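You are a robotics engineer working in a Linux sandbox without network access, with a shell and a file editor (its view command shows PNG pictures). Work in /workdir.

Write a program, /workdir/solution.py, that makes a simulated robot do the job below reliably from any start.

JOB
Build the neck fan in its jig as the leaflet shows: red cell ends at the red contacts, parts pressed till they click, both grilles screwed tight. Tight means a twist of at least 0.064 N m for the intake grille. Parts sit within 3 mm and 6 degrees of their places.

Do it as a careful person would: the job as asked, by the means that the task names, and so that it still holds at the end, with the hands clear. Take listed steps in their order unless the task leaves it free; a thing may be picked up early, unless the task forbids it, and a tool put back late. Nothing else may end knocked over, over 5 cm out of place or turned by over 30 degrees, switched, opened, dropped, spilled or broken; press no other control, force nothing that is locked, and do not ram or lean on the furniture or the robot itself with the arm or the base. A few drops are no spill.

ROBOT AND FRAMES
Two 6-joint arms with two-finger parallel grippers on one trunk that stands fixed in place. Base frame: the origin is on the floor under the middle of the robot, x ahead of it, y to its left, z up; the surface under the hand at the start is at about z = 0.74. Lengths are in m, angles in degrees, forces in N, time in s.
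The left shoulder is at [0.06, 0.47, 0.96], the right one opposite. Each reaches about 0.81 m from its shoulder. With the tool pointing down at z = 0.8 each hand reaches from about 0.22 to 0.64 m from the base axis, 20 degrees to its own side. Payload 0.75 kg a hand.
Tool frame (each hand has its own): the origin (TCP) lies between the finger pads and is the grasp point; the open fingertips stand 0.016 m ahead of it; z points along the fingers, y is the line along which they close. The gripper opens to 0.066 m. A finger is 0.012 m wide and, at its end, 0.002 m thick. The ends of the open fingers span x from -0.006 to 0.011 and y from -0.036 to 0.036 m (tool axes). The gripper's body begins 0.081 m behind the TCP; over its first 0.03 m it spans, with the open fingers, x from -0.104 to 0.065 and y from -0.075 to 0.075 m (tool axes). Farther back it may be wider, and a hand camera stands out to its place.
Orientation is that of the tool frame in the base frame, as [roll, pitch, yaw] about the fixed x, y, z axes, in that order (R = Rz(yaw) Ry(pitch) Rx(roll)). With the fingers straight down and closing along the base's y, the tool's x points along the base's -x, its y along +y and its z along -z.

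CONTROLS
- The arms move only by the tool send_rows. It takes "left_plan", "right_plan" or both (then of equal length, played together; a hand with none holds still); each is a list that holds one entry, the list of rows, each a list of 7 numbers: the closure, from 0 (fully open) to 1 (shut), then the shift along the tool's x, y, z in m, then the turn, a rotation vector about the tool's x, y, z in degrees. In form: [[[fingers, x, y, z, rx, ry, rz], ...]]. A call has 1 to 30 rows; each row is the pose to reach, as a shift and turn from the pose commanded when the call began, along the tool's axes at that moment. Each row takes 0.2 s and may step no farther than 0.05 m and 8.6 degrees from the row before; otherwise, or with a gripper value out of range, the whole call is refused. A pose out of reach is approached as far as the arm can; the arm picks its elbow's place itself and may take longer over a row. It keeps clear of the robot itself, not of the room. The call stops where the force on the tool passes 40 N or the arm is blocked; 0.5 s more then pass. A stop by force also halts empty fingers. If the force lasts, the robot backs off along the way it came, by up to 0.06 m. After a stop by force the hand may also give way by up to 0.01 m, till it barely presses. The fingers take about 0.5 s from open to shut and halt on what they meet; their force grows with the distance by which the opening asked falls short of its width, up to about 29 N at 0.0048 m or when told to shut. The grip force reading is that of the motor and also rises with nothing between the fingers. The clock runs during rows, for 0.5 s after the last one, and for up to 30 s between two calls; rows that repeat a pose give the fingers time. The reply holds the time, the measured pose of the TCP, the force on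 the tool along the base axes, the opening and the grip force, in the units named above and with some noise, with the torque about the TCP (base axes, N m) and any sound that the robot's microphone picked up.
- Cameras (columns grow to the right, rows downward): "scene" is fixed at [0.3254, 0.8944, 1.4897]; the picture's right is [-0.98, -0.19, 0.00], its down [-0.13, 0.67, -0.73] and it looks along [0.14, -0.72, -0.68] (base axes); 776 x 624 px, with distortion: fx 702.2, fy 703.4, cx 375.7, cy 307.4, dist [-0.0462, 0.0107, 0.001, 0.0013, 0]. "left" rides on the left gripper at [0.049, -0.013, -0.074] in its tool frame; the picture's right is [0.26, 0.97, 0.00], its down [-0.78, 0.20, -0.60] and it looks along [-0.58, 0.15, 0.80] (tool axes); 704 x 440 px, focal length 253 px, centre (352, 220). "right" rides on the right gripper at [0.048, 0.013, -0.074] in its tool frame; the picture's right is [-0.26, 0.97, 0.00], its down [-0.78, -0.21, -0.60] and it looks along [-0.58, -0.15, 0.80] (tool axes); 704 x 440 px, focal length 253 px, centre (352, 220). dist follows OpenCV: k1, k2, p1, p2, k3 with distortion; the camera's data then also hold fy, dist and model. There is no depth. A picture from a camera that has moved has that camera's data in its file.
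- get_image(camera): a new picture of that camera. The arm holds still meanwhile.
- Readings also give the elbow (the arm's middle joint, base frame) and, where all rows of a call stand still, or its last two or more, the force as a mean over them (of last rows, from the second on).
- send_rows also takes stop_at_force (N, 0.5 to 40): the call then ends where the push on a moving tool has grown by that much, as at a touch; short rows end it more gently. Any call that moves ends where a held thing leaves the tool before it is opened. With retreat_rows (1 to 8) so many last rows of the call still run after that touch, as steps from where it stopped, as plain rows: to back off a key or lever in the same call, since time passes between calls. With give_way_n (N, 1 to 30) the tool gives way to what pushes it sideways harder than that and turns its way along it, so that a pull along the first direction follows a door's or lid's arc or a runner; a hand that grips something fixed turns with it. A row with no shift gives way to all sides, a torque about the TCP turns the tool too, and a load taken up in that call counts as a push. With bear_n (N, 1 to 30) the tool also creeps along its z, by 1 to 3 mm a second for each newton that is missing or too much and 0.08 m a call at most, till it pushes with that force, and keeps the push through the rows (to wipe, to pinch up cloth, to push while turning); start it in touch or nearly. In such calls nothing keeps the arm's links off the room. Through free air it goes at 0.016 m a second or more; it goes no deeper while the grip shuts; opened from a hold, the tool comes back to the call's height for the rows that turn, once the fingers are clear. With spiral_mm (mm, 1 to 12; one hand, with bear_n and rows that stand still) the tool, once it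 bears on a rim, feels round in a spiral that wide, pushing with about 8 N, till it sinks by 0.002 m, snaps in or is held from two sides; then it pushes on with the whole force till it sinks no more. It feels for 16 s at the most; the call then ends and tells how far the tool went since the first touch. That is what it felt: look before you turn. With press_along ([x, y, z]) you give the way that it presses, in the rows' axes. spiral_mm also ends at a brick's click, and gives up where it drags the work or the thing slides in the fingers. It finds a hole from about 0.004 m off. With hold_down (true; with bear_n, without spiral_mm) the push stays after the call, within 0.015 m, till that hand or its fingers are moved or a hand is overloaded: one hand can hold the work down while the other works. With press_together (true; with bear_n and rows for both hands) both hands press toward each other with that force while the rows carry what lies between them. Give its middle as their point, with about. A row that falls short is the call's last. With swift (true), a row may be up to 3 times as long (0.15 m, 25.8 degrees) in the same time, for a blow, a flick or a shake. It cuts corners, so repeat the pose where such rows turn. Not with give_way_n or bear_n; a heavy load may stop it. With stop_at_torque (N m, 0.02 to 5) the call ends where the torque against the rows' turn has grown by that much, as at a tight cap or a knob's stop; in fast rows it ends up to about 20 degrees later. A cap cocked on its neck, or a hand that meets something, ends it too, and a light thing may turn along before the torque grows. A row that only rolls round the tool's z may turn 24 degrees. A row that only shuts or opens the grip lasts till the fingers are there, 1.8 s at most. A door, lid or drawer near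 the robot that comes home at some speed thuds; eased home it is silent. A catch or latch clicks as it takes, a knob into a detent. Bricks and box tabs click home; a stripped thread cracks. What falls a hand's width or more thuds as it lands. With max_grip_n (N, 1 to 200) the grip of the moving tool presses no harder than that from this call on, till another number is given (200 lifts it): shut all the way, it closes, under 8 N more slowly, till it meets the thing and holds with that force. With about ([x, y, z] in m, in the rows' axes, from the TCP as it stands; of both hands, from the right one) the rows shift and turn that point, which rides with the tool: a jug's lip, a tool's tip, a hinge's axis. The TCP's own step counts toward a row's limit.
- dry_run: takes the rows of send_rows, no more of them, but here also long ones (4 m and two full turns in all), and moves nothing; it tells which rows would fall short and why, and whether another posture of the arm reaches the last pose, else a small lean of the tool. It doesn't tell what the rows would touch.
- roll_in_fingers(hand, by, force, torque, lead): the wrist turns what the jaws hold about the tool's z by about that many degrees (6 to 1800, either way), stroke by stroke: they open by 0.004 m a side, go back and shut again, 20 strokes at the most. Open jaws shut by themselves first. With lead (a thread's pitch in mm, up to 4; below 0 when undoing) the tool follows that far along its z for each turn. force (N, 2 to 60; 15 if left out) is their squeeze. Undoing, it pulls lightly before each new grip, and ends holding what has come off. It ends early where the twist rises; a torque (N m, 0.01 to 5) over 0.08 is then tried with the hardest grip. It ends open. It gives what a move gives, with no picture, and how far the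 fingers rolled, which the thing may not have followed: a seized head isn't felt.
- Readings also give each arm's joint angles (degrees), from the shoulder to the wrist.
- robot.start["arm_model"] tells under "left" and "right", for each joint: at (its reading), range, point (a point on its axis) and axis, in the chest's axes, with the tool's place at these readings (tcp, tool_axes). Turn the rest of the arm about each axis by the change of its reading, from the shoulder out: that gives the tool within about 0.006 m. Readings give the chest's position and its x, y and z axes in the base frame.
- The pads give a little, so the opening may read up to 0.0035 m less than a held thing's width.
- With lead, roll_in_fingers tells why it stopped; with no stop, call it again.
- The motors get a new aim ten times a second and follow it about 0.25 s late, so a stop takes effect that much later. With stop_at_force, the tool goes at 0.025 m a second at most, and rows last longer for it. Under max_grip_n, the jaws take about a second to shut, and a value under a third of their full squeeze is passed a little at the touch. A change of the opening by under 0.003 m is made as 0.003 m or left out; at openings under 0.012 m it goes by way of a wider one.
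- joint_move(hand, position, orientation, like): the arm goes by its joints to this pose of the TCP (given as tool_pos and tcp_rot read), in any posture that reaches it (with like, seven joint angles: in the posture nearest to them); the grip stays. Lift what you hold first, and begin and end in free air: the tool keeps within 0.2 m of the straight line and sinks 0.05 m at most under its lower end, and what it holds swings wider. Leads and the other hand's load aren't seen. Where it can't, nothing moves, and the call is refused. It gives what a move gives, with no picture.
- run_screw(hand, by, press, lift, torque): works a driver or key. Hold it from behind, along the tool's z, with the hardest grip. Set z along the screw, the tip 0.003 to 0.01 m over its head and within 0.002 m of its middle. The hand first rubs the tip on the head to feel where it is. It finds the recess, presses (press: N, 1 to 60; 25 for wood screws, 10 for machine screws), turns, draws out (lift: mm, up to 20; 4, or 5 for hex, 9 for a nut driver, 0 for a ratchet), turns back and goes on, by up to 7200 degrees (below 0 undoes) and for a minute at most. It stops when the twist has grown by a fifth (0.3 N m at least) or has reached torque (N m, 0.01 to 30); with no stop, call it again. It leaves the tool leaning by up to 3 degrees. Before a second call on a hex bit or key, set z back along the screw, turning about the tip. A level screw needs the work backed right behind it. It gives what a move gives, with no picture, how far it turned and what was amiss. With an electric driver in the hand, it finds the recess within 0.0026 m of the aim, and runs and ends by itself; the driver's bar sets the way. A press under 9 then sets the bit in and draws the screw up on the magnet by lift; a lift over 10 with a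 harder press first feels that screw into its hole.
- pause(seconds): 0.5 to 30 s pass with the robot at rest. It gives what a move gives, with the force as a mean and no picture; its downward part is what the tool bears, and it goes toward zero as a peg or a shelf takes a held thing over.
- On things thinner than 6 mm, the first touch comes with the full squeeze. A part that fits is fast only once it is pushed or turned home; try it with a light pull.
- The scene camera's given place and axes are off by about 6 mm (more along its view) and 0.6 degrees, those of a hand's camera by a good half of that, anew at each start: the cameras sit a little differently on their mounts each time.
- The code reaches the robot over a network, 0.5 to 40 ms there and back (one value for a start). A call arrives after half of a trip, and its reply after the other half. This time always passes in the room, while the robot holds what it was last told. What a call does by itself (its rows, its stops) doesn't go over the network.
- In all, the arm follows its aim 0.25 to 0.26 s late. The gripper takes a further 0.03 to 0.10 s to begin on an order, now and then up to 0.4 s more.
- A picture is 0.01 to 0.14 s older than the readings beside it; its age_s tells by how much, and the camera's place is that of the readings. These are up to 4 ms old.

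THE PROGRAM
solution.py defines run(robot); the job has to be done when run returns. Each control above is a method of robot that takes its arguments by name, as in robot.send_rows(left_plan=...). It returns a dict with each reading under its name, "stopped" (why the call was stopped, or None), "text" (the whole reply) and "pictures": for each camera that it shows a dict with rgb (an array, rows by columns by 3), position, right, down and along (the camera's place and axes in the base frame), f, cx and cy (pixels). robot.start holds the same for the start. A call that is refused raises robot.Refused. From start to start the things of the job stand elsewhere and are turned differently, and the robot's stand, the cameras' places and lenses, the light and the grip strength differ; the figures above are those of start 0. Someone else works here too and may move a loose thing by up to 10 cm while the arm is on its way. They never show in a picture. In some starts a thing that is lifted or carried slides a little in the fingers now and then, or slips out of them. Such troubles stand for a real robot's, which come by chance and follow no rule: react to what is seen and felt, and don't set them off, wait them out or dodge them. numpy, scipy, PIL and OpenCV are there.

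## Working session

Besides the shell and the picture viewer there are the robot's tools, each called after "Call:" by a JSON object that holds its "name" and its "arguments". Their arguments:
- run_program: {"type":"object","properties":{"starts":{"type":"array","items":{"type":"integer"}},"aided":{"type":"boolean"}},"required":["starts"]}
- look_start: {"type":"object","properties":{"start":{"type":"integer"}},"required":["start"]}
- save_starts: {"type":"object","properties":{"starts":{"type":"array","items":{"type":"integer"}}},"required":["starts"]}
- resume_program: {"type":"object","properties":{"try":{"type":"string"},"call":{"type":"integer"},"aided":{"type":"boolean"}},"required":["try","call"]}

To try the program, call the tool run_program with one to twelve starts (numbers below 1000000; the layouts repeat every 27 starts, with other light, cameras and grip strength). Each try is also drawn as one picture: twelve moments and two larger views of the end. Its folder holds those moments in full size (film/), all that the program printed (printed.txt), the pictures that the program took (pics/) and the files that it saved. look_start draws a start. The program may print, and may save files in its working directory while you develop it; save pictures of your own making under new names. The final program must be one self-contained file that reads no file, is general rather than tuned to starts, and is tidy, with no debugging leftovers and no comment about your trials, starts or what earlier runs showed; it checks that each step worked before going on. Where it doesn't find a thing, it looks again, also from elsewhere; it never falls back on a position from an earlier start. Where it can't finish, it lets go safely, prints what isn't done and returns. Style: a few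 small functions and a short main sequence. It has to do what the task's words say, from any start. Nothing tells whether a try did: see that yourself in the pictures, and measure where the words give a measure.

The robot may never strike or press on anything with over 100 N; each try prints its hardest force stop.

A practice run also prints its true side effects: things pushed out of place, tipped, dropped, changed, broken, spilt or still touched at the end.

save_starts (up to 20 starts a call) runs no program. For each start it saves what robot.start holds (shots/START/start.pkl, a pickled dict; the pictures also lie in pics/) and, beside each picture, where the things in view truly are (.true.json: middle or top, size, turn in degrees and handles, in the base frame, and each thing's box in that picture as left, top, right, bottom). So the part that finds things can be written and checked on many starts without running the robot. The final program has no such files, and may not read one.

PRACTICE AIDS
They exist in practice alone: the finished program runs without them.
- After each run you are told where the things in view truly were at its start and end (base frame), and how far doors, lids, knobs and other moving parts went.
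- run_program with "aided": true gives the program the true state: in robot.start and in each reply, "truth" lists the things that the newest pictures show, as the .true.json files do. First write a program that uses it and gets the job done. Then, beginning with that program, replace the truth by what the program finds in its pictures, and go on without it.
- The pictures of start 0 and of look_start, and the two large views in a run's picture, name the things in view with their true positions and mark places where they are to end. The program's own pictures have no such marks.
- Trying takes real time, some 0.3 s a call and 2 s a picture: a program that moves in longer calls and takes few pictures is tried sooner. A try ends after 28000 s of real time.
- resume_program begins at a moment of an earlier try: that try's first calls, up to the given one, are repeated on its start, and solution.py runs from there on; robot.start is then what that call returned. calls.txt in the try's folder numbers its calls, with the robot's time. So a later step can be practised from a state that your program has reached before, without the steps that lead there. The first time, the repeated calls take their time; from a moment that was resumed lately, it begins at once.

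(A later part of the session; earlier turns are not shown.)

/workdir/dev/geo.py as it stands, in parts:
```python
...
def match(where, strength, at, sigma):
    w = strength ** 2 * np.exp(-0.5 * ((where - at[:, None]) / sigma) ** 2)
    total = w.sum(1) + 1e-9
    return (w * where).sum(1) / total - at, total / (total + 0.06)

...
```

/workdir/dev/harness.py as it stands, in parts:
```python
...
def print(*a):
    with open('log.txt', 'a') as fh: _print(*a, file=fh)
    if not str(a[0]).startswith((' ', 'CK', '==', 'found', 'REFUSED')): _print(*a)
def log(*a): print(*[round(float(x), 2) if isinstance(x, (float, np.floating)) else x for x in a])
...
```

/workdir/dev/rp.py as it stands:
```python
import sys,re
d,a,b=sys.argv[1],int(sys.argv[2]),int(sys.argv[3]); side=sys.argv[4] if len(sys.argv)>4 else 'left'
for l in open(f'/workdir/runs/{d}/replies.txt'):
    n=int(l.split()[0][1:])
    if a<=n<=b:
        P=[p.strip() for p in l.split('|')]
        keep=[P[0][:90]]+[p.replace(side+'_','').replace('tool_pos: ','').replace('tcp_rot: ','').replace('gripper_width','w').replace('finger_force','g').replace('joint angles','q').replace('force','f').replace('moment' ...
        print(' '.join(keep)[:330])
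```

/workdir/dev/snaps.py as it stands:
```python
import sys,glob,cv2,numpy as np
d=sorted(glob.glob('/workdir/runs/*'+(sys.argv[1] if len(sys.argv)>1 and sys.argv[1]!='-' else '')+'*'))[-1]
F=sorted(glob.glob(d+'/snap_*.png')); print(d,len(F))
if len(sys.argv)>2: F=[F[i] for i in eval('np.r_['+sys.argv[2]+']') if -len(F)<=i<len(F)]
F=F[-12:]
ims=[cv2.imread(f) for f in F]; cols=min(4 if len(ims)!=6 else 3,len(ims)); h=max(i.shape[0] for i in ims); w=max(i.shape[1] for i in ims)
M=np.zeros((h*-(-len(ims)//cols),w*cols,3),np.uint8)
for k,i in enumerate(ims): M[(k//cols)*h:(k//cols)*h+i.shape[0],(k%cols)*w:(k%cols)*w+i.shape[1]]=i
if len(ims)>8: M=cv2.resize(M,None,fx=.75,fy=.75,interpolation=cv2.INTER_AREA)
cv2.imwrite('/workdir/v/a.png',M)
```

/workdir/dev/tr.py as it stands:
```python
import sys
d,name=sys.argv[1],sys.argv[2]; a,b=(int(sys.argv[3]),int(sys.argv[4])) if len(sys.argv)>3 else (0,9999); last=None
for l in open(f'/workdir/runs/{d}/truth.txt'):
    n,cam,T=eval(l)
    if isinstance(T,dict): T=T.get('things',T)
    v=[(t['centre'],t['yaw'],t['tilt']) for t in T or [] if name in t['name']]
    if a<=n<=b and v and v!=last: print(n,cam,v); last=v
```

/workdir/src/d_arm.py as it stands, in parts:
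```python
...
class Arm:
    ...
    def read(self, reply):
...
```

```bash
cd /workdir/dev; grep -n "CK 13 1232" -A42 ../runs/042_start118/log.txt | cut -c1-260; python rp.py 042_start118 1262 1279 right; python tr.py 042_start118 switch 430 1300; python tr.py 042_start118 "orange" 1200 1300
```

```text
420:CK 13 1232
421-== button right FINAL [118.8 -66. ] from [ -80.08 -257.55   -0.02] lean 39.99 40.0 width 14.3 t 1725.8 cost 5.39 tilts [0.01 0.  ]
422-  sight 0.91 0.97 [-0.58  0.4   0.02 -0.01  0.01  0.  ]
423-    snap 63
424-   lower 11.36 1.0/7.8/-0 0.9/6.2/0 1.1/0.8/-2 0.3/1.4/0 0.2/1.2/1 0.8/0.1/1 drag 1.6
425-  sight 0.88 0.96 [-0.26  0.1  -0.29 -0.36  0.79  0.  ]
426-    snap 64
427-   lower 0.5 0.7/11.2/1 0.4/9.0/-0 0.3/6.0/1 0.7/3.6/1 0.3/0.6/0 drag 2.0
428-  closed 12.6 14.3 33.2 [1.1  0.83 0.38]
429-  load 0.68 [-2.29 -0.08  3.72 -1.95 -6.12 -3.67] wide 0.78 [-4.77 -0.39  8.1  -0.05 -4.68 -4.51] 12.6
430-  shell 0.78 [-0.69  0.57  0.35 -0.    0.03 -0.45] [0.11 0.21 0.32]
431-    snap 65
432-   lower 13 5.5/1.1/0 2.3/-0.6/0 drag -3.1
433-  load 0.68 [-2.04  0.05  3.34 -2.08 -5.1  -4.97] wide 0.8 [-4.03 -0.17  6.75 -0.82 -4.76 -9.33] 12.6
434-  shell 0.72 [-0.84  0.43  0.35 -0.23  0.24 -0.49] [0.1  0.17 0.22]
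435-    snap 66
436-   lower 7.5 2.6/1.7/0 0.8/3.6/-0 1.0/3.2/1 1.2/4.2/2 1.4/4.3/2 0.3/3.0/3 1.0/1.8/3 0.8/2.7/3 2.0/4.0/6 drag -3.1
437-   lower -5 2.0/16.5/6 drag -3.1
438-  touch [ 1.73  1.05 11.47] [-4.2 -3.2  2.5]
439-    [ 1270 heard: pop, snap ]
440-  spiral [ 0.89 -0.18 -6.75] [-0.6  1.1  3.2]
441-  press True
442-The neck fan is built.
443-wall 2180 cpu 235
#1262 send_rows [] t: 1863.5 [0.5859, -0.0112, 0.8162] [-170.1, -44.2, 46.3] f: [6.3, 4.2, -3.5] m: [-0.01, 0.05, 0.03] w: 0.0126 g: 32.9 q: [36.4, 58.4, 0.0, 52.9, 34.3, 30.8, 142.2]
#1263 send_rows [] t: 1864.4 [0.5859, -0.0121, 0.8158] [-169.0, -43.7, 44.4] f: [0.8, 1.8, -2.5] m: [-0.05, -0.14, 0.03] w: 0.0126 g: 33.2 q: [36.4, 58.4, 0.0, 52.9, 33.7, 30.8, 144.1]
#1264 send_rows [] t: 1865.4 [0.5862, -0.0111, 0.8168] [-167.6, -43.7, 42.7] f: [2.1, 1.2, -1.3] m: [-0.08, 0.03, 0.12] w: 0.0126 g: 32.8 q: [36.4, 58.4, 0.0, 52.9, 34.3, 30.7, 144.9]
#1265 send_rows [] t: 1866.3 [0.5861, -0.0107, 0.8168] [-166.5, -43.7, 41.2] f: [4.3, 3.4, -0.8] m: [-0.01, -0.04, -0.07] w: 0.0126 g: 33.0 q: [36.4, 58.4, 0.0, 53.0, 34.8, 30.5, 145.4]
#1266 send_rows [] t: 1867.3 [0.5852, -0.0113, 0.8156] [-166.4, -43.3, 41.1] f: [-0.9, -0.6, 0.2] m: [0.08, -0.06, -0.02] w: 0.0126 g: 33.0 q: [36.4, 58.4, 0.0, 53.1, 34.5, 30.7, 145.7]
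#1267 send_rows [] t: 1868.2 [0.5847, -0.0124, 0.8145] [-166.5, -42.9, 41.2] f: [-2.8, -1.0, -0.4] m: [-0.05, 0.01, 0.03] w: 0.0126 g: 32.9 q: [36.4, 58.4, 0.0, 53.1, 34.0, 31.0, 146.3]
#1268 send_rows [] t: 1869.2 [0.5844, -0.0114, 0.8154] [-166.3, -43.2, 41.3] f: [-5.6, -3.8, 0.2] m: [-0.03, 0.12, 0.01] w: 0.0126 g: 33.4 q: [36.3, 58.4, 0.0, 53.1, 34.7, 31.0, 145.5]
#1269 send_rows [] t: 1870.1 [0.5868, -0.0106, 0.8165] [-166.6, -43.8, 41.4] f: [-4.2, -3.2, 2.5] m: [-0.04, 0.09, 0.02] w: 0.0126 g: 32.7 q: [36.3, 58.6, 0.0, 52.7, 34.8, 30.5, 145.3]
#1270 send_rows [('bear_n', 9), ('press_along', [-0.6869988764965268, 0.1258438622316036,  [0.5862, -0.0131, 0.797] [-166.7, -48.5, 41.0] f: [-0.6, 1.1, 3.2] m: [0.04, -0.06, -0.03] w: 0.0126 g: 32.6 q: [36.2, 58.7, 0.0, 58.9, 50.3, 22.3, 128.5] the right tool went since the first touch: [-0.0033, -0.003, -0.0041] heard: pop, sn
#1271 send_rows [] t: 1887.2 [0.5882, -0.0127, 0.7988] [-166.7, -49.1, 40.8] f: [2.0, 0.8, -1.7] m: [-0.02, 0.04, 0.08] w: 0.0126 g: 33.0 q: [36.2, 58.7, 0.0, 58.8, 51.0, 21.8, 127.9]
#1272 send_rows [] t: 1888.5 [0.5884, -0.0126, 0.7992] [-166.8, -49.2, 40.8] f: [-0.1, 1.0, -2.0] m: [0.0, 0.07, 0.03] w: 0.0204 g: 0.0 q: [36.2, 58.7, 0.0, 58.8, 51.0, 21.7, 127.9]
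#1273 send_rows [] t: 1890.2 [0.5886, -0.0132, 0.8009] [-167.1, -49.1, 41.0] f: [3.8, 2.1, -4.4] m: [0.04, -0.04, -0.06] w: 0.0204 g: 0.0 q: [36.2, 58.5, 0.0, 58.8, 50.0, 21.9, 128.7]
#1274 send_rows [] t: 1892.1 [0.5882, -0.0125, 0.8135] [-166.6, -48.9, 40.8] f: [5.7, 3.7, -3.6] m: [-0.05, -0.08, -0.01] w: 0.0204 g: 0.1 q: [36.1, 57.2, 0.0, 58.8, 47.9, 23.0, 131.2]
#1275 send_rows [] t: 1898.0 [0.5874, -0.0127, 0.8637] [-166.6, -49.2, 41.0] f: [5.8, 2.2, -3.3] m: [0.02, -0.04, -0.05] w: 0.0204 g: 0.1 q: [36.1, 51.9, 0.0, 59.1, 41.2, 26.5, 138.6]
#1276 joint_move [('hand', 'left'), ('position', [0.3466595072725615, 0.3931898165236136,  [0.5873, -0.0127, 0.8639] [-166.6, -49.2, 41.0] f: [4.7, 2.7, -2.7] m: [0.05, -0.03, -0.05] w: 0.0204 g: 0.0 q: [36.1, 51.9, 0.0, 59.1, 41.2, 26.5, 138.6]
#1277 joint_move [('hand', 'right'), ('position', [0.5454292642823608, -0.1288929697865682 [0.5436, -0.1275, 0.9046] [160.1, -28.5, 100.4] f: [6.5, 3.9, -1.6] m: [0.12, -0.01, -0.05] w: 0.0204 g: 0.0 q: [29.2, 33.6, 0.0, 77.3, 27.6, 43.0, 97.8]
#1278 joint_move [('hand', 'right'), ('position', [0.46317549658659285, -0.263205068788980 [0.463, -0.2612, 0.9545] [163.0, -4.4, 140.4] f: [4.7, 3.5, 0.6] m: [0.05, -0.06, -0.05] w: 0.0204 g: 0.1 q: [22.3, 12.5, 0.0, 96.0, 13.7, 59.1, 56.7]
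#1279 joint_move [('hand', 'right'), ('position', [0.3466595072725615, -0.3931898165236136 [0.3477, -0.3906, 0.9828] [-179.8, -1.1, 179.7] f: [4.0, 1.5, -0.4] m: [0.03, -0.03, -0.07] w: 0.0204 g: 0.0 q: [15.3, -8.5, 0.0, 114.6, 0.1, 75.1, 15.6]
431 right [([0.343, -0.032, 0.813], -149.0, 31)]
447 right [([0.358, -0.033, 0.753], -156.0, 0)]
469 right [([0.587, 0.001, 0.827], -85.0, 2)]
477 right [([0.587, 0.003, 0.784], -87.0, 1)]
510 left [([0.589, 0.003, 0.769], -89.0, 0)]
621 left [([0.588, 0.005, 0.769], -89.0, 0)]
674 right [([0.588, 0.004, 0.769], -89.0, 0)]
757 left [([0.589, 0.003, 0.769], -89.0, 0)]
777 left [([0.59, 0.003, 0.769], -89.0, 0)]
794 left [([0.589, 0.004, 0.769], -89.0, 0)]
923 left [([0.589, 0.003, 0.769], -89.0, 0)]
945 left [([0.588, 0.003, 0.769], -89.0, 0)]
990 left [([0.588, 0.004, 0.769], -89.0, 0)]
1021 left [([0.588, 0.003, 0.769], -89.0, 0)]
1042 left [([0.588, 0.004, 0.769], -89.0, 0)]
1056 left [([0.589, 0.004, 0.769], -89.0, 0)]
1078 left [([0.588, 0.004, 0.769], -89.0, 0)]
1110 left [([0.588, 0.003, 0.769], -89.0, 0)]
1207 left [([0.389, -0.187, 0.745], -106.0, 0)]
1258 right [([0.585, -0.003, 0.829], 134.0, 3)]
1261 right [([0.586, 0.002, 0.799], 132.0, 5)]
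```

View /workdir/runs/042_start118/film.png

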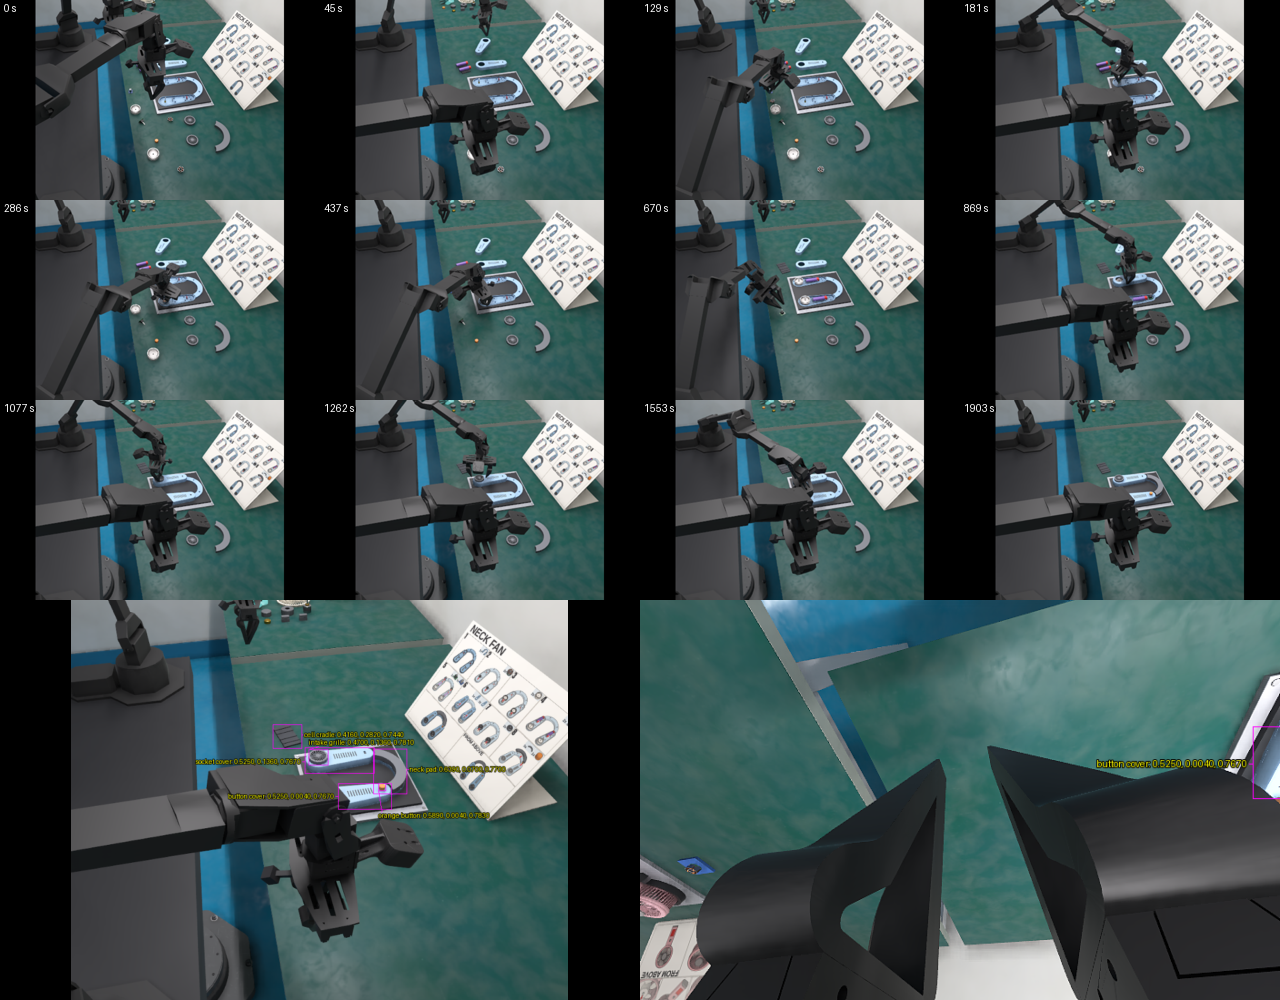

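```bash
cd /workdir/dev; for s in 119 110; do echo "### $s"; grep -n "== socket cover" -A34 ../runs/042_start$s/log.txt | cut -c1-300; python tr.py 042_start$s "socket cover" 640 900; done; for s in 108 109 116 130 117 118 134 120; do grep "== socket cover" -A30 ../runs/042_start$s/log.txt | grep -m1 press | cut -c1-260; done
```

```text
### 119
272:== socket cover left FINAL [ 0. 66.] from [ 61.43 194.07  -0.19] lean 7.96 8.0 width 56.37 t 1064.8 cost 0.62 tilts [0.06 0.  ]
273-  sight 0.91 0.93 [-0.38 -0.09  0.71 -0.35  0.08 -0.09]
274-    snap 46
275-   lower 19.3 1.2/14.9/0 0.7/12.0/-0 1.0/12.1/-1 0.7/12.1/0 1.6/12.4/2 0.6/9.1/2 0.9/8.9/2 0.9/6.0/1 1.0/2.3/0 0.8/1.3/1 2.1/0.6/0 drag 0.8
276-  sight 0.91 0.91 [ 0.09 -0.25 -0.09 -0.52  0.01  0.04]
277-    snap 47
278-   lower 0.5 1.2/11.7/1 0.1/7.3/0 0.2/5.0/-1 0.3/2.5/1 0.2/1.6/0 0.7/-0.1/0 drag 1.7
279-  closed 56.0 56.37 29.7 [-0.44  0.48  0.3 ]
280-  load 0.81 [-0.08  0.24 -0.3   0.62 -1.46 -0.19] wide 0.82 [-0.08  0.23 -0.32  0.69 -1.47 -0.2 ] 56.0
281-  shell 0.72 [ 0.24  0.83 -0.51  0.26 -0.02 -0.08] [0.25 0.51 0.84]
282-    snap 48
283-   lower 21 4.0/1.9/-0 0.4/5.1/0 0.2/4.2/1 0.5/1.5/0 0.8/1.4/1 0.9/1.3/-0 1.5/-2.1/0 drag 0.5
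284-  load 0.85 [ 0.05  0.27 -0.29  0.6  -1.23 -0.18] wide 0.85 [ 0.05  0.26 -0.31  0.65 -1.22 -0.18] 56.0
285-  shell 0.75 [ 0.17  0.64 -0.49  0.1  -0.06 -0.09] [0.22 0.44 0.56]
286-    snap 49
287-   lower 15.5 1.6/3.6/0 2.0/-0.2/-0 0.6/-0.3/0 drag 0.5
288-   lower -5 1.3/9.7/-1 1.1/9.7/-0 2.4/10.1/1 2.4/9.3/2 1.9/9.1/3 2.0/9.0/4 2.0/9.0/7 drag 0.4
289-  touch [ 1.43 -1.33  3.96] [-3.9  3.2  7.6]
290-  spiral [-0.9   0.    0.76] [-0.1 -1.2 10.3]
291-  press 0.0/-0.0/2/10 0.1/-0.1/2/12 0.2/-0.1/2/15 0.2/-0.2/2/16 0.2/-0.3/2/18 0.2/-0.3/3/19 0.2/-0.4/1/22 0.2/-0.5/6/26 0.3/-0.5/4/27 False
292-  spiral [ 1.33 -0.8  -0.01] [ 7.5  3.8 11.7]
293-  press 0.1/0.1/12/10 0.2/-0.0/13/13 0.0/-0.1/13/15 0.0/-0.1/9/18 0.1/-0.2/9/18 0.1/-0.3/9/22 0.1/-0.3/9/24 0.1/-0.4/11/25 0.2/-0.7/10/28 False
294-  shell 0.48 [ 0.48 -0.51 -0.19  0.16  0.09  0.34] [0.12 0.14 0.21]
295-   lower 8 1.3/14.3/1 1.3/8.9/0 0.8/6.9/-0 0.7/3.7/-0 1.2/2.2/2 2.4/1.7/1 2.3/1.6/1 1.2/1.3/3 0.6/1.4/1 0.6/1.4/3 0.4/1.3/2 0.3/1.6/2 0.4/1.6/2 0.4/1.5/3 0.3/1.3/6 drag 1.3
296-   lower -6 0.3/15.3/6 drag 1.3
297-socket cover: it does not click
298-CK 08 801
299-  hunt [55. 66.] 0.14 [-4.8  54.69 24.73 18.07  1.55  2.48]
300-  closer 0.03 [  1.    49.71  32.2  -16.07   5.65   5.29]
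301-  hunt [-70   0] -0.0 [-0.44 51.68 17.43 15.32  0.04  3.33]
302-  hunt [130   0] 0.02 [-6.64 75.73 16.26  0.38 -9.31 -7.19]
303-  hunt [ -70 -220] 0.0 [318.08 554.32   4.56 -21.17  15.2  -66.09]
304-  hunt [ 130 -220] 0.0 [348.   353.46  -1.16 -17.41  15.74 -88.8 ]
305-  hunt [-70 220] 0.0 [ -0.27  45.16   7.22 -11.22  -7.74   6.58]
306-  hunt [130 220] 0.0 [-360.83  566.3    17.99  -10.51   19.96  -83.36]
653 left [([0.635, 0.26, 0.749], -95.0, 0)]
733 left [([0.566, 0.132, 0.82], -91.0, 1)]
743 left [([0.574, 0.137, 0.785], -90.0, 2)]
780 left [([0.57, 0.122, 0.772], -87.0, 17)]
804 left [([0.57, 0.124, 0.772], -88.0, 17)]
### 110
248:== socket cover left FINAL [ 0. 66.] from [ 85.56 191.45  -0.15] lean 0.08 0.0 width 48.87 t 964.6 cost 0.07 tilts [0.08 0.  ]
249-  sight 0.92 0.93 [-1.59 -3.21 -0.54  0.25 -0.38 -0.19]
250-    snap 42
251-   lower 19.65 4.1/19.0/1 2.3/16.2/0 0.8/12.7/0 0.8/9.2/0 0.5/6.8/1 1.6/1.9/-0 0.5/0.9/-0 0.8/-0.0/0 drag 1.7
252-  sight 0.9 0.89 [ 0.29 -0.15  0.18  0.49  0.09  0.09]
253-    snap 43
254-   lower 0.5 1.3/10.1/-0 0.8/6.4/-0 1.3/4.0/0 0.8/0.6/-0 drag 1.5
255-  closed 48.4 48.87 32.7 [-0.33  0.12  1.  ]
256-  load 0.79 [ 3.94 -0.11  0.87 -0.52  0.82  0.34] wide 0.79 [ 4.51 -0.13  0.53 -0.59  0.58  0.34] 47.6
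257-  shell 0.73 [ 0.57 -0.54  0.32  0.05  0.1   0.07] [0.42 0.63 0.94]
258-    snap 44
259-   lower 21 3.0/18.1/1 0.3/13.2/0 0.5/11.4/-1 0.3/8.2/0 0.3/5.6/-0 0.4/3.2/1 0.5/0.3/2 drag 1.2
260-  load 0.63 [ 3.17  0.26  2.01 -1.33  3.39  0.36] wide 0.73 [ 8.26 -0.07  0.56 -1.04  0.52 -0.1 ] 47.2
261-  shell 0.7 [ 0.32 -0.74  0.21 -0.12  0.04 -0.01] [0.33 0.47 0.63]
262-    snap 45
263-   lower 15.5 1.7/4.7/2 1.4/-0.5/-0 0.0/-0.8/1 drag 1.2
264-   lower -5 4.6/5.6/0 3.2/5.6/-0 2.5/5.4/5 drag 2.0
265-  touch [2.32 0.83 0.45] [ 2.4 -0.3  7.4]
266-  press 0.1/0.0/2/5 0.1/0.0/3/7 0.1/0.0/1/8 0.1/0.0/1/11 0.1/-0.4/2/13 0.1/-0.6/2/15 0.1/-0.7/1/17 0.1/-0.7/1/20 0.1/-0.8/2/21 0.1/-0.7/2/23 0.0/-0.9/1/24 0.1/-1.5/1/26 0.3/-2.2/3/27 False
267-  spiral [ 2.98  0.79 -3.28] [ 1.7  9.4 12.1]
268-  press 0.1/0.1/12/11 0.1/-0.0/13/14 0.1/0.1/11/17 0.2/0.1/12/17 0.2/-0.1/10/21 0.2/-0.1/10/24 0.2/-0.1/11/25 0.2/-0.1/10/29 False
269-  shell 0.35 [ 0.39  0.35  1.19  0.13  0.47 -0.31] [0.14 0.16 0.34]
270-   lower 8 1.1/11.5/1 0.3/8.3/0 1.0/4.6/0 1.6/0.3/-0 1.9/-0.4/-1 1.3/-0.5/-0 2.3/-0.6/-1 1.7/-0.7/-2 1.2/-0.7/-2 1.5/-0.7/-0 0.6/-0.9/-0 drag 1.7
271-   lower -6 0.6/13.1/-0 1.0/12.2/-0 0.7/8.4/0 0.7/6.3/0 0.4/6.2/4 1.0/5.6/9 drag 1.9
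272-  press 0.3/-0.0/8/12 0.3/-0.0/10/15 0.4/-0.1/6/18 0.3/-0.1/7/19 0.4/-0.1/8/22 0.4/-0.1/9/24 0.4/-0.1/9/26 0.5/-0.1/11/29 0.5/-0.1/5/33 False
273-socket cover: it does not click
274-CK 08 744
275-  hunt [55. 66.] 0.05 [-3.09 66.18 15.86 -0.86 -1.26 -0.13]
276-  hunt [-70   0] 0.01 [-198.24  -48.36   29.16    4.39   32.09   83.27]
277-  hunt [130   0] 0.02 [-3.65 66.32 17.5  -0.07 -1.3  -0.84]
278-  hunt [ -70 -220] 0.01 [-194.13  -21.55   15.49   18.01  -19.81  -83.81]
279-  hunt [ 130 -220] -0.0 [-102.9    22.36   31.75  -30.82    2.74   51.51]
280-  hunt [-70 220] -0.0 [-11.29  47.98  -7.21 -10.86 -22.    10.39]
281-  hunt [130 220] 0.0 [147.76  38.47  -5.12  28.76  16.13 162.74]
282-  hunt [ -70 -420] -0.0 [ 122.15  132.78   -2.69  -42.01   10.94 -108.37]
648 left [([0.505, 0.26, 0.749], -90.0, 0)]
668 left [([0.412, 0.138, 0.814], -91.0, 2)]
677 left [([0.42, 0.136, 0.789], -89.0, 1)]
712 left [([0.42, 0.136, 0.768], -90.0, 1)]
747 left [([0.421, 0.135, 0.768], -90.0, 1)]
  press 0.4/-0.5/4/7 0.4/-0.7/3/10 0.4/-1.0/3/12 0.6/-1.6/2/16 0.6/-1.6/2/17 0.7/-1.8/4/18 0.8/-2.9/2/20 True
  press 0.2/-0.1/7/12 0.2/-0.1/2/14 0.2/-0.1/3/17 0.3/-0.2/4/18 0.3/-0.2/2/21 0.4/-0.3/1/23 0.6/-1.1/6/24 True
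  press 0.0/0.0/4/8 0.1/-0.0/4/10 0.1/-0.0/4/12 0.3/-0.0/2/14 0.2/-0.1/4/16 0.4/-0.1/2/17 0.6/-0.8/2/18 True
  press 0.1/-0.3/5/10 0.5/-0.4/3/14 0.3/-0.5/4/16 0.6/-0.5/2/19 0.6/-0.6/4/22 0.6/-0.7/5/21 0.8/-2.0/3/24 True
  press 0.1/-0.2/2/13 0.3/-0.2/2/13 0.2/-0.2/1/15 0.3/-0.3/2/18 0.2/-0.4/2/19 0.2/-0.5/4/22 0.4/-1.3/5/23 True
  press 0.1/-0.2/12/10 0.2/-0.3/4/14 0.2/-0.8/2/17 0.2/-0.8/1/19 0.2/-0.9/0/20 0.2/-1.0/8/22 0.3/-1.1/6/24 0.4/-1.9/3/24 True
  press 0.8/-0.7/4/7 0.8/-0.8/9/11 0.8/-0.9/1/14 0.8/-1.0/0/18 0.8/-1.2/3/19 0.8/-2.7/10/21 True
  press 0.2/-0.7/1/12 0.1/-0.8/3/13 0.1/-0.8/7/15 0.2/-0.9/11/19 0.3/-1.1/2/21 0.3/-1.5/1/22 0.7/-2.4/5/26 True
```

```bash
cd /workdir/dev; python rp.py 042_start110 660 700 left | cut -c1-150; python snaps.py 042_start110 43,44,45
```

```text
#660 send_rows [] t: 981.1 [0.5349, 0.2595, 0.7687] [176.6, 1.0, 178.3] f: [-4.5, 1.9, 1.2] m: [0.01, 0.06, -0.05] w: 0.0659 g: 0.1 q: [25.2, 47.5, 0.
#661 send_rows [] t: 982.0 [0.5354, 0.2596, 0.7663] [176.6, 1.1, 178.4] f: [-3.6, 2.3, 1.7] m: [0.01, 0.08, -0.01] w: 0.0659 g: 0.1 q: [25.2, 47.8, 0.
#662 send_rows [] t: 983.0 [0.5337, 0.2593, 0.7629] [176.6, 0.6, 178.6] f: [-6.7, 2.7, 1.2] m: [0.01, -0.06, -0.09] w: 0.0659 g: 0.0 q: [25.3, 48.2, 0
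#663 send_rows [] t: 984.3 [0.5341, 0.2591, 0.7628] [176.7, 0.7, 178.6] f: [-2.1, 1.0, 2.6] m: [0.08, 0.21, 0.01] w: 0.0484 g: 32.7 q: [25.3, 48.2, 0.
#664 send_rows [] t: 985.6 [0.5333, 0.2596, 0.7629] [176.5, 0.4, 178.6] f: [-2.5, 1.5, 0.0] m: [-0.03, -0.09, -0.02] w: 0.0484 g: 32.6 q: [25.3, 48.2,
#665 send_rows [] t: 987.5 [0.5313, 0.2606, 0.7689] [176.2, -0.2, 178.7] f: [3.4, -1.9, -3.4] m: [0.02, 0.04, 0.01] w: 0.0484 g: 33.3 q: [25.3, 47.6, 
#666 send_rows [] t: 993.0 [0.5344, 0.2591, 0.828] [176.7, 1.0, 179.0] f: [3.2, -0.6, -2.7] m: [0.0, -0.09, 0.01] w: 0.0484 g: 33.3 q: [25.3, 41.8, 0.
#667 joint_move [('hand', 'left'), ('position', [0.45338854183608607, 0.13674698750775138, [0.4475, 0.1376, 0.8265] [176.3, -0.2, 178.3] f: [5.3, -5.2
#668 get_image [('camera', 'left')] taken
#669 send_rows [] t: 996.6 [0.458, 0.1359, 0.8237] [178.1, 2.3, 178.9] f: [3.2, -2.6, -0.4] m: [0.06, 0.09, -0.03] w: 0.0476 g: 30.6 q: [41.1, 41.6, 0
#670 send_rows [] t: 998.3 [0.4596, 0.135, 0.8203] [178.6, 2.8, 179.2] f: [0.2, -0.8, 2.2] m: [0.07, 0.05, -0.05] w: 0.0476 g: 29.8 q: [41.1, 41.7, 0.
#671 send_rows [] t: 999.2 [0.4571, 0.1367, 0.8154] [178.3, 1.8, 179.6] f: [-3.4, 0.4, 1.7] m: [-0.01, -0.09, 0.01] w: 0.0476 g: 30.4 q: [40.9, 42.2, 
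#672 send_rows [] t: 1000.1 [0.4577, 0.1363, 0.8136] [178.4, 1.9, 179.6] f: [-0.1, 0.0, 0.6] m: [0.06, -0.01, 0.08] w: 0.0476 g: 30.6 q: [40.9, 42.4, 
#673 send_rows [] t: 1001.1 [0.4576, 0.1366, 0.8104] [178.3, 1.8, 179.1] f: [-1.1, -0.6, 1.2] m: [-0.01, -0.07, 0.06] w: 0.0472 g: 28.0 q: [40.9, 42.8
#674 send_rows [] t: 1002.0 [0.4576, 0.1366, 0.8078] [178.2, 1.7, 179.0] f: [0.6, 0.0, 0.7] m: [0.05, 0.07, 0.07] w: 0.0472 g: 28.5 q: [40.9, 43.1, 0.
#675 send_rows [] t: 1002.9 [0.4577, 0.1365, 0.8054] [178.2, 1.7, 179.0] f: [0.1, 0.1, 2.0] m: [0.02, 0.02, 0.04] w: 0.0472 g: 28.0 q: [40.9, 43.3, 0.
#676 send_rows [] t: 1003.8 [0.4578, 0.1366, 0.8025] [178.2, 1.7, 179.0] f: [0.5, 1.0, 2.8] m: [0.02, 0.05, 0.02] w: 0.0472 g: 28.1 q: [40.9, 43.6, 0.
#677 get_image [('camera', 'left')] taken
#678 send_rows [] t: 1004.9 [0.4556, 0.1369, 0.7972] [178.0, 0.9, 179.0] f: [-2.8, 1.4, 0.9] m: [-0.01, -0.06, 0.05] w: 0.0472 g: 28.4 q: [40.9, 44.2,
#679 send_rows [] t: 1005.8 [0.4563, 0.1359, 0.7969] [178.3, 1.2, 179.0] f: [0.5, -1.6, 1.8] m: [0.03, -0.01, 0.08] w: 0.0472 g: 28.2 q: [40.9, 44.2, 
#680 send_rows [] t: 1008.8 [0.4577, 0.1396, 0.7831] [178.8, 3.8, 179.0] f: [4.4, -2.6, 2.4] m: [-0.04, 0.25, 0.05] w: 0.0472 g: 28.5 q: [41.0, 44.0, 
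#681 send_rows [] t: 1009.7 [0.4573, 0.1382, 0.783] [179.3, 3.8, 179.2] f: [-0.6, -0.3, 1.8] m: [0.11, -0.04, 0.02] w: 0.0472 g: 27.9 q: [41.0, 43.9, 
#682 send_rows [] t: 1010.6 [0.4575, 0.1367, 0.7828] [179.7, 3.9, 179.0] f: [2.4, -0.3, 7.4] m: [0.34, 0.16, -0.01] w: 0.0472 g: 28.6 q: [41.0, 43.9, 
#683 send_rows [] t: 1011.6 [0.4575, 0.1368, 0.7828] [179.8, 3.9, 179.0] f: [-0.2, 1.6, 7.3] m: [0.12, -0.1, 0.11] w: 0.0472 g: 27.8 q: [41.0, 43.8, 0
#684 send_rows [] t: 1012.5 [0.4575, 0.1368, 0.7828] [179.9, 3.9, 178.9] f: [1.6, 2.8, 9.1] m: [0.2, -0.07, 0.06] w: 0.0472 g: 27.5 q: [41.0, 43.8, 0.
#685 send_rows [] t: 1013.4 [0.4575, 0.1368, 0.7828] [179.9, 3.9, 178.9] f: [-0.1, 1.4, 10.4] m: [0.2, -0.01, 0.03] w: 0.0472 g: 27.7 q: [41.0, 43.8, 
#686 send_rows [] t: 1014.3 [0.4575, 0.1368, 0.7828] [179.9, 3.9, 178.9] f: [0.0, 1.4, 13.2] m: [0.2, 0.01, 0.06] w: 0.0472 g: 28.1 q: [41.0, 43.8, 0.
#687 send_rows [] t: 1015.2 [0.4575, 0.1367, 0.7824] [-180.0, 3.9, 178.8] f: [1.3, 1.4, 14.8] m: [0.19, 0.02, 0.04] w: 0.0472 g: 28.3 q: [41.0, 43.8, 
#688 send_rows [] t: 1016.2 [0.4574, 0.1369, 0.7822] [-180.0, 3.9, 178.8] f: [1.5, 0.5, 16.7] m: [0.3, 0.11, 0.11] w: 0.0472 g: 28.4 q: [41.0, 43.8, 0
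#689 send_rows [] t: 1017.1 [0.4574, 0.1369, 0.7821] [-180.0, 3.9, 178.8] f: [0.6, 0.4, 19.3] m: [0.13, 0.06, 0.14] w: 0.0472 g: 27.3 q: [40.9, 43.8, 
#690 send_rows [] t: 1018.0 [0.4574, 0.1369, 0.7821] [-180.0, 3.9, 178.8] f: [0.4, 1.2, 22.0] m: [0.1, 0.05, 0.08] w: 0.0472 g: 28.0 q: [40.9, 43.8, 0
#691 send_rows [] t: 1018.9 [0.4574, 0.1369, 0.782] [180.0, 3.9, 178.7] f: [-0.2, 2.3, 22.6] m: [0.06, 0.03, 0.13] w: 0.0472 g: 28.0 q: [40.9, 43.8, 0
#692 send_rows [] t: 1019.8 [0.4574, 0.1369, 0.782] [-179.9, 3.9, 178.7] f: [1.9, 0.8, 24.6] m: [0.04, 0.04, 0.09] w: 0.0472 g: 28.0 q: [40.9, 43.8, 0
#693 send_rows [] t: 1020.7 [0.4574, 0.1368, 0.7818] [-179.9, 3.9, 178.7] f: [0.6, 0.8, 25.5] m: [-0.01, 0.05, 0.1] w: 0.0472 g: 27.7 q: [40.9, 43.8, 
#694 send_rows [] t: 1021.6 [0.4574, 0.1367, 0.7812] [-179.9, 3.9, 178.7] f: [0.3, 1.1, 27.9] m: [0.01, 0.14, -0.02] w: 0.0472 g: 28.2 q: [40.9, 43.9,
#695 send_rows [] t: 1022.6 [0.4573, 0.1365, 0.7805] [-179.8, 3.8, 178.7] f: [3.0, -1.1, 29.0] m: [0.07, 0.19, 0.06] w: 0.0472 g: 28.8 q: [40.9, 44.0,
#696 send_rows [] t: 1024.7 [0.4572, 0.1361, 0.7803] [-179.9, 3.8, 178.5] f: [3.3, -1.4, 11.1] m: [0.18, 0.17, -0.23] w: 0.0472 g: 28.2 q: [41.0, 44.1
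#697 send_rows [('bear_n', 9), ('press_along', [0.0472742183268549, 0.042379667809204616,  [0.4587, 0.1365, 0.7792] [178.2, 3.0, -177.9] f: [1.7, 9.4,
#698 send_rows [] t: 1042.3 [0.4587, 0.1364, 0.7793] [178.1, 3.1, -177.9] f: [-1.2, 11.9, 13.2] m: [-0.08, 0.15, -0.62] w: 0.0468 g: 28.7 q: [41.2, 45
#699 send_rows [] t: 1043.2 [0.4588, 0.1364, 0.7792] [178.0, 3.1, -177.8] f: [-2.6, 12.6, 16.0] m: [-0.26, 0.02, -0.58] w: 0.0472 g: 27.6 q: [41.3, 45
#700 send_rows [] t: 1044.1 [0.4588, 0.1364, 0.7793] [178.0, 3.1, -177.8] f: [-1.3, 11.2, 18.6] m: [-0.2, 0.17, -0.63] w: 0.0472 g: 28.3 q: [41.3, 45.
/workdir/runs/042_start110 46
```

View /workdir/v/a.png

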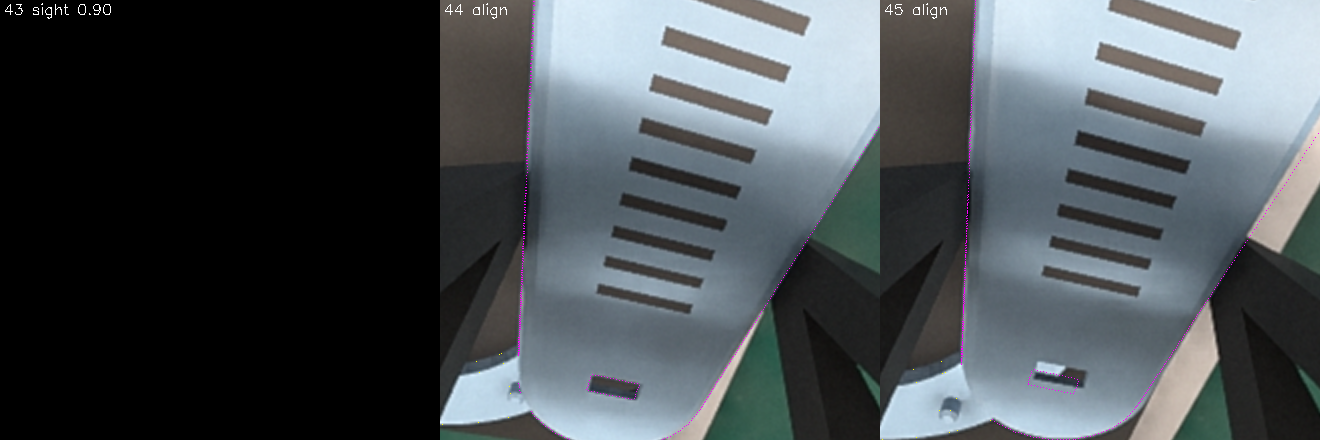

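```bash
cd /workdir/dev; grep "CK 13 1308" -A34 ../runs/042_start130/log.txt | cut -c1-300; python tr.py 042_start130 orange 1300 1500; for s in 108 116 134 120; do grep "== button .* FINAL \[118" -A20 ../runs/042_start$s/log.txt | grep -E "==|load|closed|touch|press" | cut -c1-200; done
python - <<'EOF'
import cv2,numpy as np,glob,re
ims=[]
for s in (130,118,116,120):
    L=open(f'/workdir/runs/042_start{s}/log.txt').read().split('== button ')
    seg=[x for x in L if 'FINAL [118' in x[:30]][0]
    for n in re.findall(r'snap (\d+)',seg)[2:4]:
        im=cv2.imread(f'/workdir/runs/042_start{s}/snap_{int(n):03d}.png'); ims.append(cv2.resize(im[130:330,120:320],None,fx=1.8,fy=1.8))
cv2.imwrite('/workdir/v/a.png',np.vstack([np.hstack(ims[:4]),np.hstack(ims[4:])]))
EOF
```

```text
CK 13 1308
== button left FINAL [118.8 -66. ] from [-120.92  -50.47   -0.24] lean 39.91 40.0 width 14.3 t 1920.2 cost 7.56 tilts [0.09 0.  ]
  sight 0.91 0.92 [-0.74 -0.09 -0.    0.   -0.01  0.  ]
    snap 66
   lower 11.38 1.3/10.5/0 2.2/7.3/-3 0.1/5.4/0 0.9/1.9/0 1.5/-0.1/1 drag 2.3
  sight 0.84 0.88 [ 0.41 -0.07 -0.26 -0.12 -0.4  -0.  ]
    snap 67
   lower 0.5 1.8/11.1/1 2.4/9.9/-1 1.4/6.9/-0 1.3/2.6/0 0.5/0.1/-1 drag 2.1
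  closed 12.6 14.3 32.9 [-0.6  -0.06  0.59]
  load 0.78 [-1.44  0.68  3.34  1.77 -3.7   4.39] wide 0.83 [-2.51  0.91  4.99  1.2  -6.87 10.01] 12.6
  shell 0.83 [-0.64 -0.71 -0.13 -0.8  -0.27  0.02] [0.11 0.2  0.49]
    snap 68
   lower 13 3.4/6.8/0 1.3/6.5/0 0.8/6.5/2 2.0/9.0/2 1.4/8.3/3 0.9/5.8/2 0.3/4.0/0 0.3/1.7/1 1.1/2.3/1 1.3/1.5/1 0.1/-0.8/-0 drag 1.1
  load 0.59 [ 0.63  0.71  1.07 -0.39  1.   -1.84] wide 0.86 [ -5.72   1.37  11.05  -0.84   1.75 -13.88] 12.6
  shell 0.69 [-0.68 -0.91 -0.92 -0.49 -0.57 -0.  ] [0.09 0.19 0.43]
    snap 69
   lower 7.5 2.1/-3.8/-0 1.1/-4.1/-1 1.4/-6.6/0 1.1/-5.9/0 0.6/-5.1/1 drag 1.2
   lower -5 0.6/7.4/1 1.3/7.3/1 0.3/4.2/1 1.4/-1.9/0 drag 1.5
  touch [-1.33  0.45 -6.92] [-5.6  5.7  1.5]
  press 1.0/-0.9/1/0 1.1/-1.3/1/4 1.1/-1.4/2/5 1.4/-1.9/2/9 2.1/-3.0/2/12 3.7/-6.2/1/14 3.9/-6.1/3/14 3.8/-6.2/5/16 3.9/-6.4/6/19 6.3/-9.1/4/21 False
  shell 0.86 [-0.26 -0.11 -0.58 -0.69 -0.29 -0.32] [0.24 0.31 0.65]
   lower 8 0.8/8.4/1 0.4/7.0/0 0.3/4.3/0 0.2/0.8/-0 drag 1.5
   lower -6 0.7/10.3/0 1.9/6.9/0 0.3/2.9/0 0.2/2.7/1 1.2/2.5/2 1.4/2.4/3 1.2/2.3/3 1.6/2.3/2 1.4/2.2/3 0.5/2.3/5 drag 1.6
    [ 1403 STOPPED stopped in row 1 (left hand): the force on the tool passed its limit at 40 N (the readings are from after the stop); the commanded pose is now the measured one ]
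  press 0.5/-0.2/1/7 0.2/-0.3/2/8 0.2/-0.4/4/12 0.3/-0.2/10/12 0.2/-0.2/11/14 0.3/-0.2/12/16 0.9/0.1/17/18 16.9/-8.5/2/-1 False
button: it does not click
CK 13 1406
  hunt [118.8 -66. ] 0.1 [255.89  38.63  30.95 -32.46 110.36  30.87]
  closer 0 False
  hunt [-70   0] 0.36 [118.79 -36.53  17.16  -4.48  -0.55  34.87]
  closer 0 False
  hunt [130   0] 0.37 [ 121.24  -36.62   14.6     3.44   -2.77 -140.79]
  closer 0 False
  hunt [ -70 -220] 0.11 [ 267.61   43.27   26.3  -108.45   56.94  128.87]
  closer 0 False
1308 left [([0.399, 0.07, 0.745], 152.0, 0)]
1337 left [([0.638, 0.058, 0.837], 108.0, 2)]
1349 left [([0.638, 0.055, 0.799], 109.0, 6)]
1378 left [([0.632, 0.065, 0.783], 66.0, 90)]
1411 left [([0.64, 0.084, 0.76], -113.0, 180)]
== button left FINAL [118.8 -66. ] from [ -67.69 -227.12   -0.12] lean 7.93 8.0 width 14.3 t 2607.7 cost 0.71 tilts [0.09 0.  ]
  closed 13.0 14.3 32.7 [-0.12 -1.2  -0.41]
  load 0.5 [-0.82 -0.04  1.53  1.23 -5.46 -1.24] wide 0.55 [  1.11  -1.13  -3.36  -3.97 -25.05   2.59] 13.0
  load 0.49 [-0.38 -0.58 -0.12 -0.49 -5.3   0.57] wide 0.51 [ -0.34  -0.61  -0.87  -1.81 -10.07   1.59] 13.0
  touch [ 1.19 -0.31 -2.67] [1.7 0.  7.4]
  press True
== button right FINAL [118.8 -66. ] from [ -90.23 -328.17   -0.1 ] lean 23.92 24.0 width 14.3 t 1693.1 cost 1.89 tilts [0.08 0.  ]
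  closed 12.7 14.3 32.9 [-0.16  0.47  0.64]
  load 0.7 [-1.77 -0.69  0.86  0.31  0.86  0.51] wide 0.81 [-5.17 -1.16  7.41 -0.53 -0.93  6.69] 12.7
  load 0.83 [ 0.12  0.1  -0.07 -0.37  0.51 -1.25] wide 0.84 [ 0.21 -0.09 -0.27 -1.17  0.42 -2.4 ] 12.7
  touch [ 0.36  0.06 -4.64] [-2.1 -2.6  1.1]
  press 2.2/-4.2/3/1 1.8/-5.2/1/1 True
== button right FINAL [118.8 -66. ] from [ -77.6  -268.87    0.07] lean 32.01 32.0 width 14.3 t 2013.4 cost 2.97 tilts [0.02 0.  ]
  closed 12.9 14.3 28.7 [-0.15 -0.94  0.31]
  load 0.78 [ 0.1  -0.04  1.4   0.23  0.63  1.14] wide 0.87 [-3.23 -1.23  7.54 -0.66  1.83  1.76] 12.5
  load 0.79 [-0.03 -0.12  1.61  0.16  0.43  0.81] wide 0.87 [-3.59 -1.39  8.04 -0.54  0.88 -0.67] 12.5
  touch [ 0.64  0.71 -1.22] [-9.8 -8.8  7.6]
  press True
== button right FINAL [118.8 -66. ] from [-113.25 -278.74   -0.09] lean 23.95 24.0 width 14.3 t 1739.5 cost 1.89 tilts [0.06 0.  ]
  closed 12.6 14.3 28.9 [ 0.11 -0.36 -0.64]
  load 0.64 [-1.1   0.44  0.35  1.28 -3.31  2.91] wide 0.7 [ -2.28   0.19   1.82  -2.9   -5.42 -11.49] 12.6
  load 0.75 [-2.58 -0.07  2.48  0.07 -3.38 -0.44] wide 0.78 [ -4.81  -1.43   6.3   -1.42  -0.61 -10.65] 12.6
  touch [ 0.66  0.45 -3.28] [-3.9 -4.4  6.7]
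  press 0.1/-0.0/3/7 0.1/-0.1/2/11 0.0/-0.1/5/14 True
```

View /workdir/v/a.png

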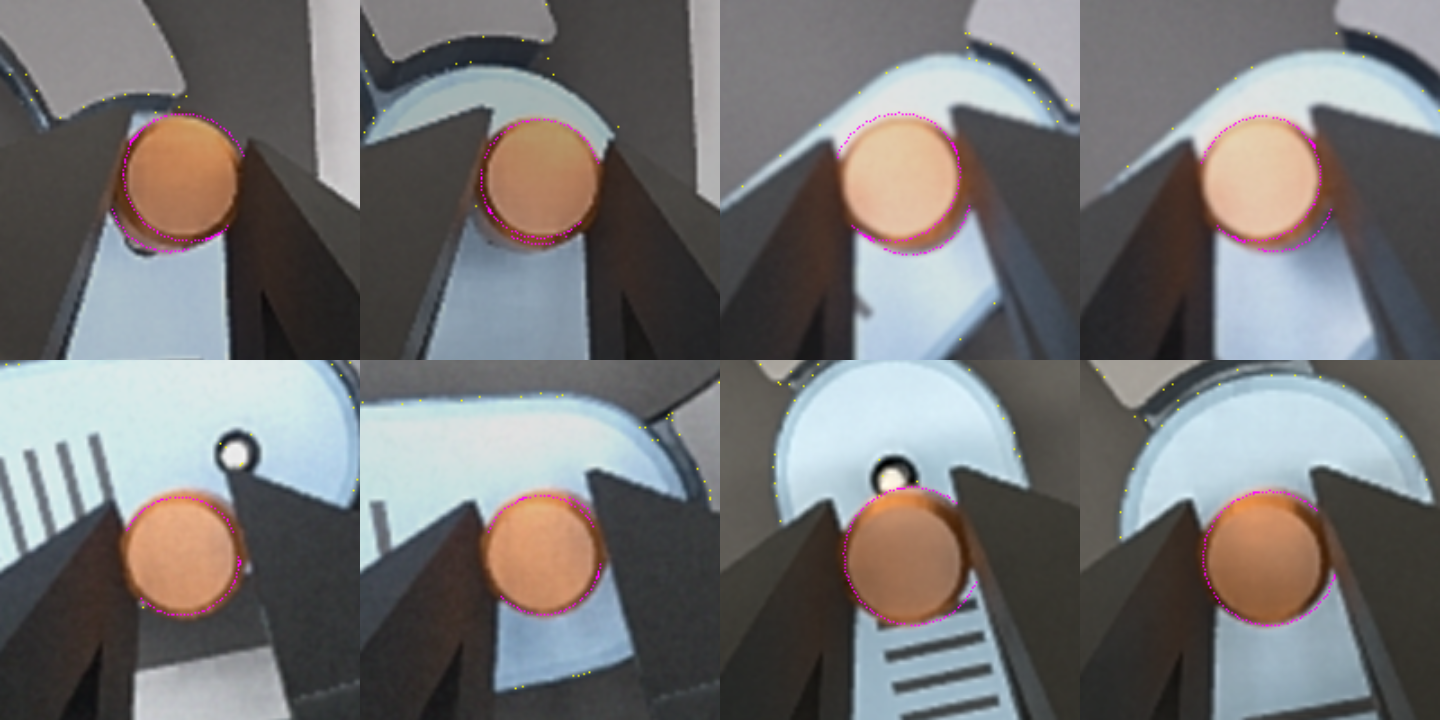

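```bash
cd /workdir/dev; python - <<'EOF'
import re,glob,numpy as np,collections
np.set_printoptions(precision=1,suppress=True,linewidth=200)
S=collections.defaultdict(list)
for f in sorted(glob.glob('/workdir/runs/04[02]_*/log.txt')+glob.glob('/workdir/runs/040_*/printed.txt')):
    for l in open(f):
        if l.startswith('=='): m=re.match(r'== (.*) (left|right) (FINAL|to).* lean (\S+) (\S+) width (\S+)',l); name,side,lean_,w=m[1],m[2],m[5],m[6]; k=0
        m=re.match(r'\s+load (\S+) \[(.*?)\] wide (\S+) \[(.*?)\] (\S+)',l)
        if m:
            q,a,q2,b=float(m[1]),np.array(m[2].split(),float),float(m[3]),np.array(m[4].split(),float); k+=1
            S[name].append((q,*a))
            if q2>q+0.1 and name!='button': print(f.split('/')[-2],name,side,lean_,w,k,q,a,q2,b,m[5])
for n,v in S.items():
    v=np.array(v); print(n,len(v),'q',np.percentile(v[:,0],[5,50]).round(2).tolist(),'mean',v[:,1:].mean(0),'sd',v[:,1:].std(0))
EOF
```

```text
042_start108 switch board left 0.0 23 1 0.41 [-0.5  0.7 -0.1 -0.5 -3.1  0.8] 0.8 [ -4.4   0.7   3.    1.2 -17.3   1.9] 21.8
042_start134 grille left 8.0 47.2 1 0.37 [ 1.4  0.1 -1.1 -0.   9.4 -0.5] 0.5 [ 3.6 -0.6 -3.6  1.  15.7 -3.5] 46.0
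motor 118 q [0.61, 0.75] mean [ 0.1 -0.  -0.5 -0.  -0.  -0.1] sd [0.4 0.5 0.3 0.2 0.5 0.3]
impeller 82 q [0.55, 0.64] mean [-0.3  0.1  0.3 -0.  -1.2  0.1] sd [0.7 0.6 0.8 0.5 0.9 0.7]
cell 71 q [0.5, 0.67] mean [ 0.2  0.1 -0.1  0.   0.1 -0.1] sd [0.6 0.7 0.9 0.2 1.8 0.5]
switch board 53 q [0.58, 0.71] mean [-0.1 -0.  -0.1 -0.1  0.4 -0.2] sd [0.5 0.7 0.6 0.6 1.2 1.2]
charge board 30 q [0.54, 0.66] mean [-0.4  0.1  0.9 -0.2 -0.5 -0.4] sd [0.7 0.8 0.8 1.4 1.1 0.6]
socket cover 26 q [0.76, 0.8] mean [-0.1 -0.1 -0.1  0.3 -0.1 -0. ] sd [1.3 0.5 0.5 0.6 0.9 0.2]
button cover 25 q [0.73, 0.79] mean [ 0.1 -0.1 -0.2  0.1 -0.1  0. ] sd [0.4 0.6 0.7 0.5 0.4 0.2]
grille 70 q [0.53, 0.63] mean [-0.2  0.1  0.2  0.2 -0.8 -0.2] sd [0.9 0.5 0.5 0.8 3.4 0.7]
pad 25 q [0.46, 0.77] mean [ 0.2  0.  -0.1 -0.2 -0.3  0.1] sd [0.4 0.5 0.5 0.4 1.3 0.3]
button 12 q [0.5, 0.69] mean [-1.   0.   1.6 -0.  -2.4 -0.3] sd [1.  0.4 1.3 1.1 2.7 2.5]
```

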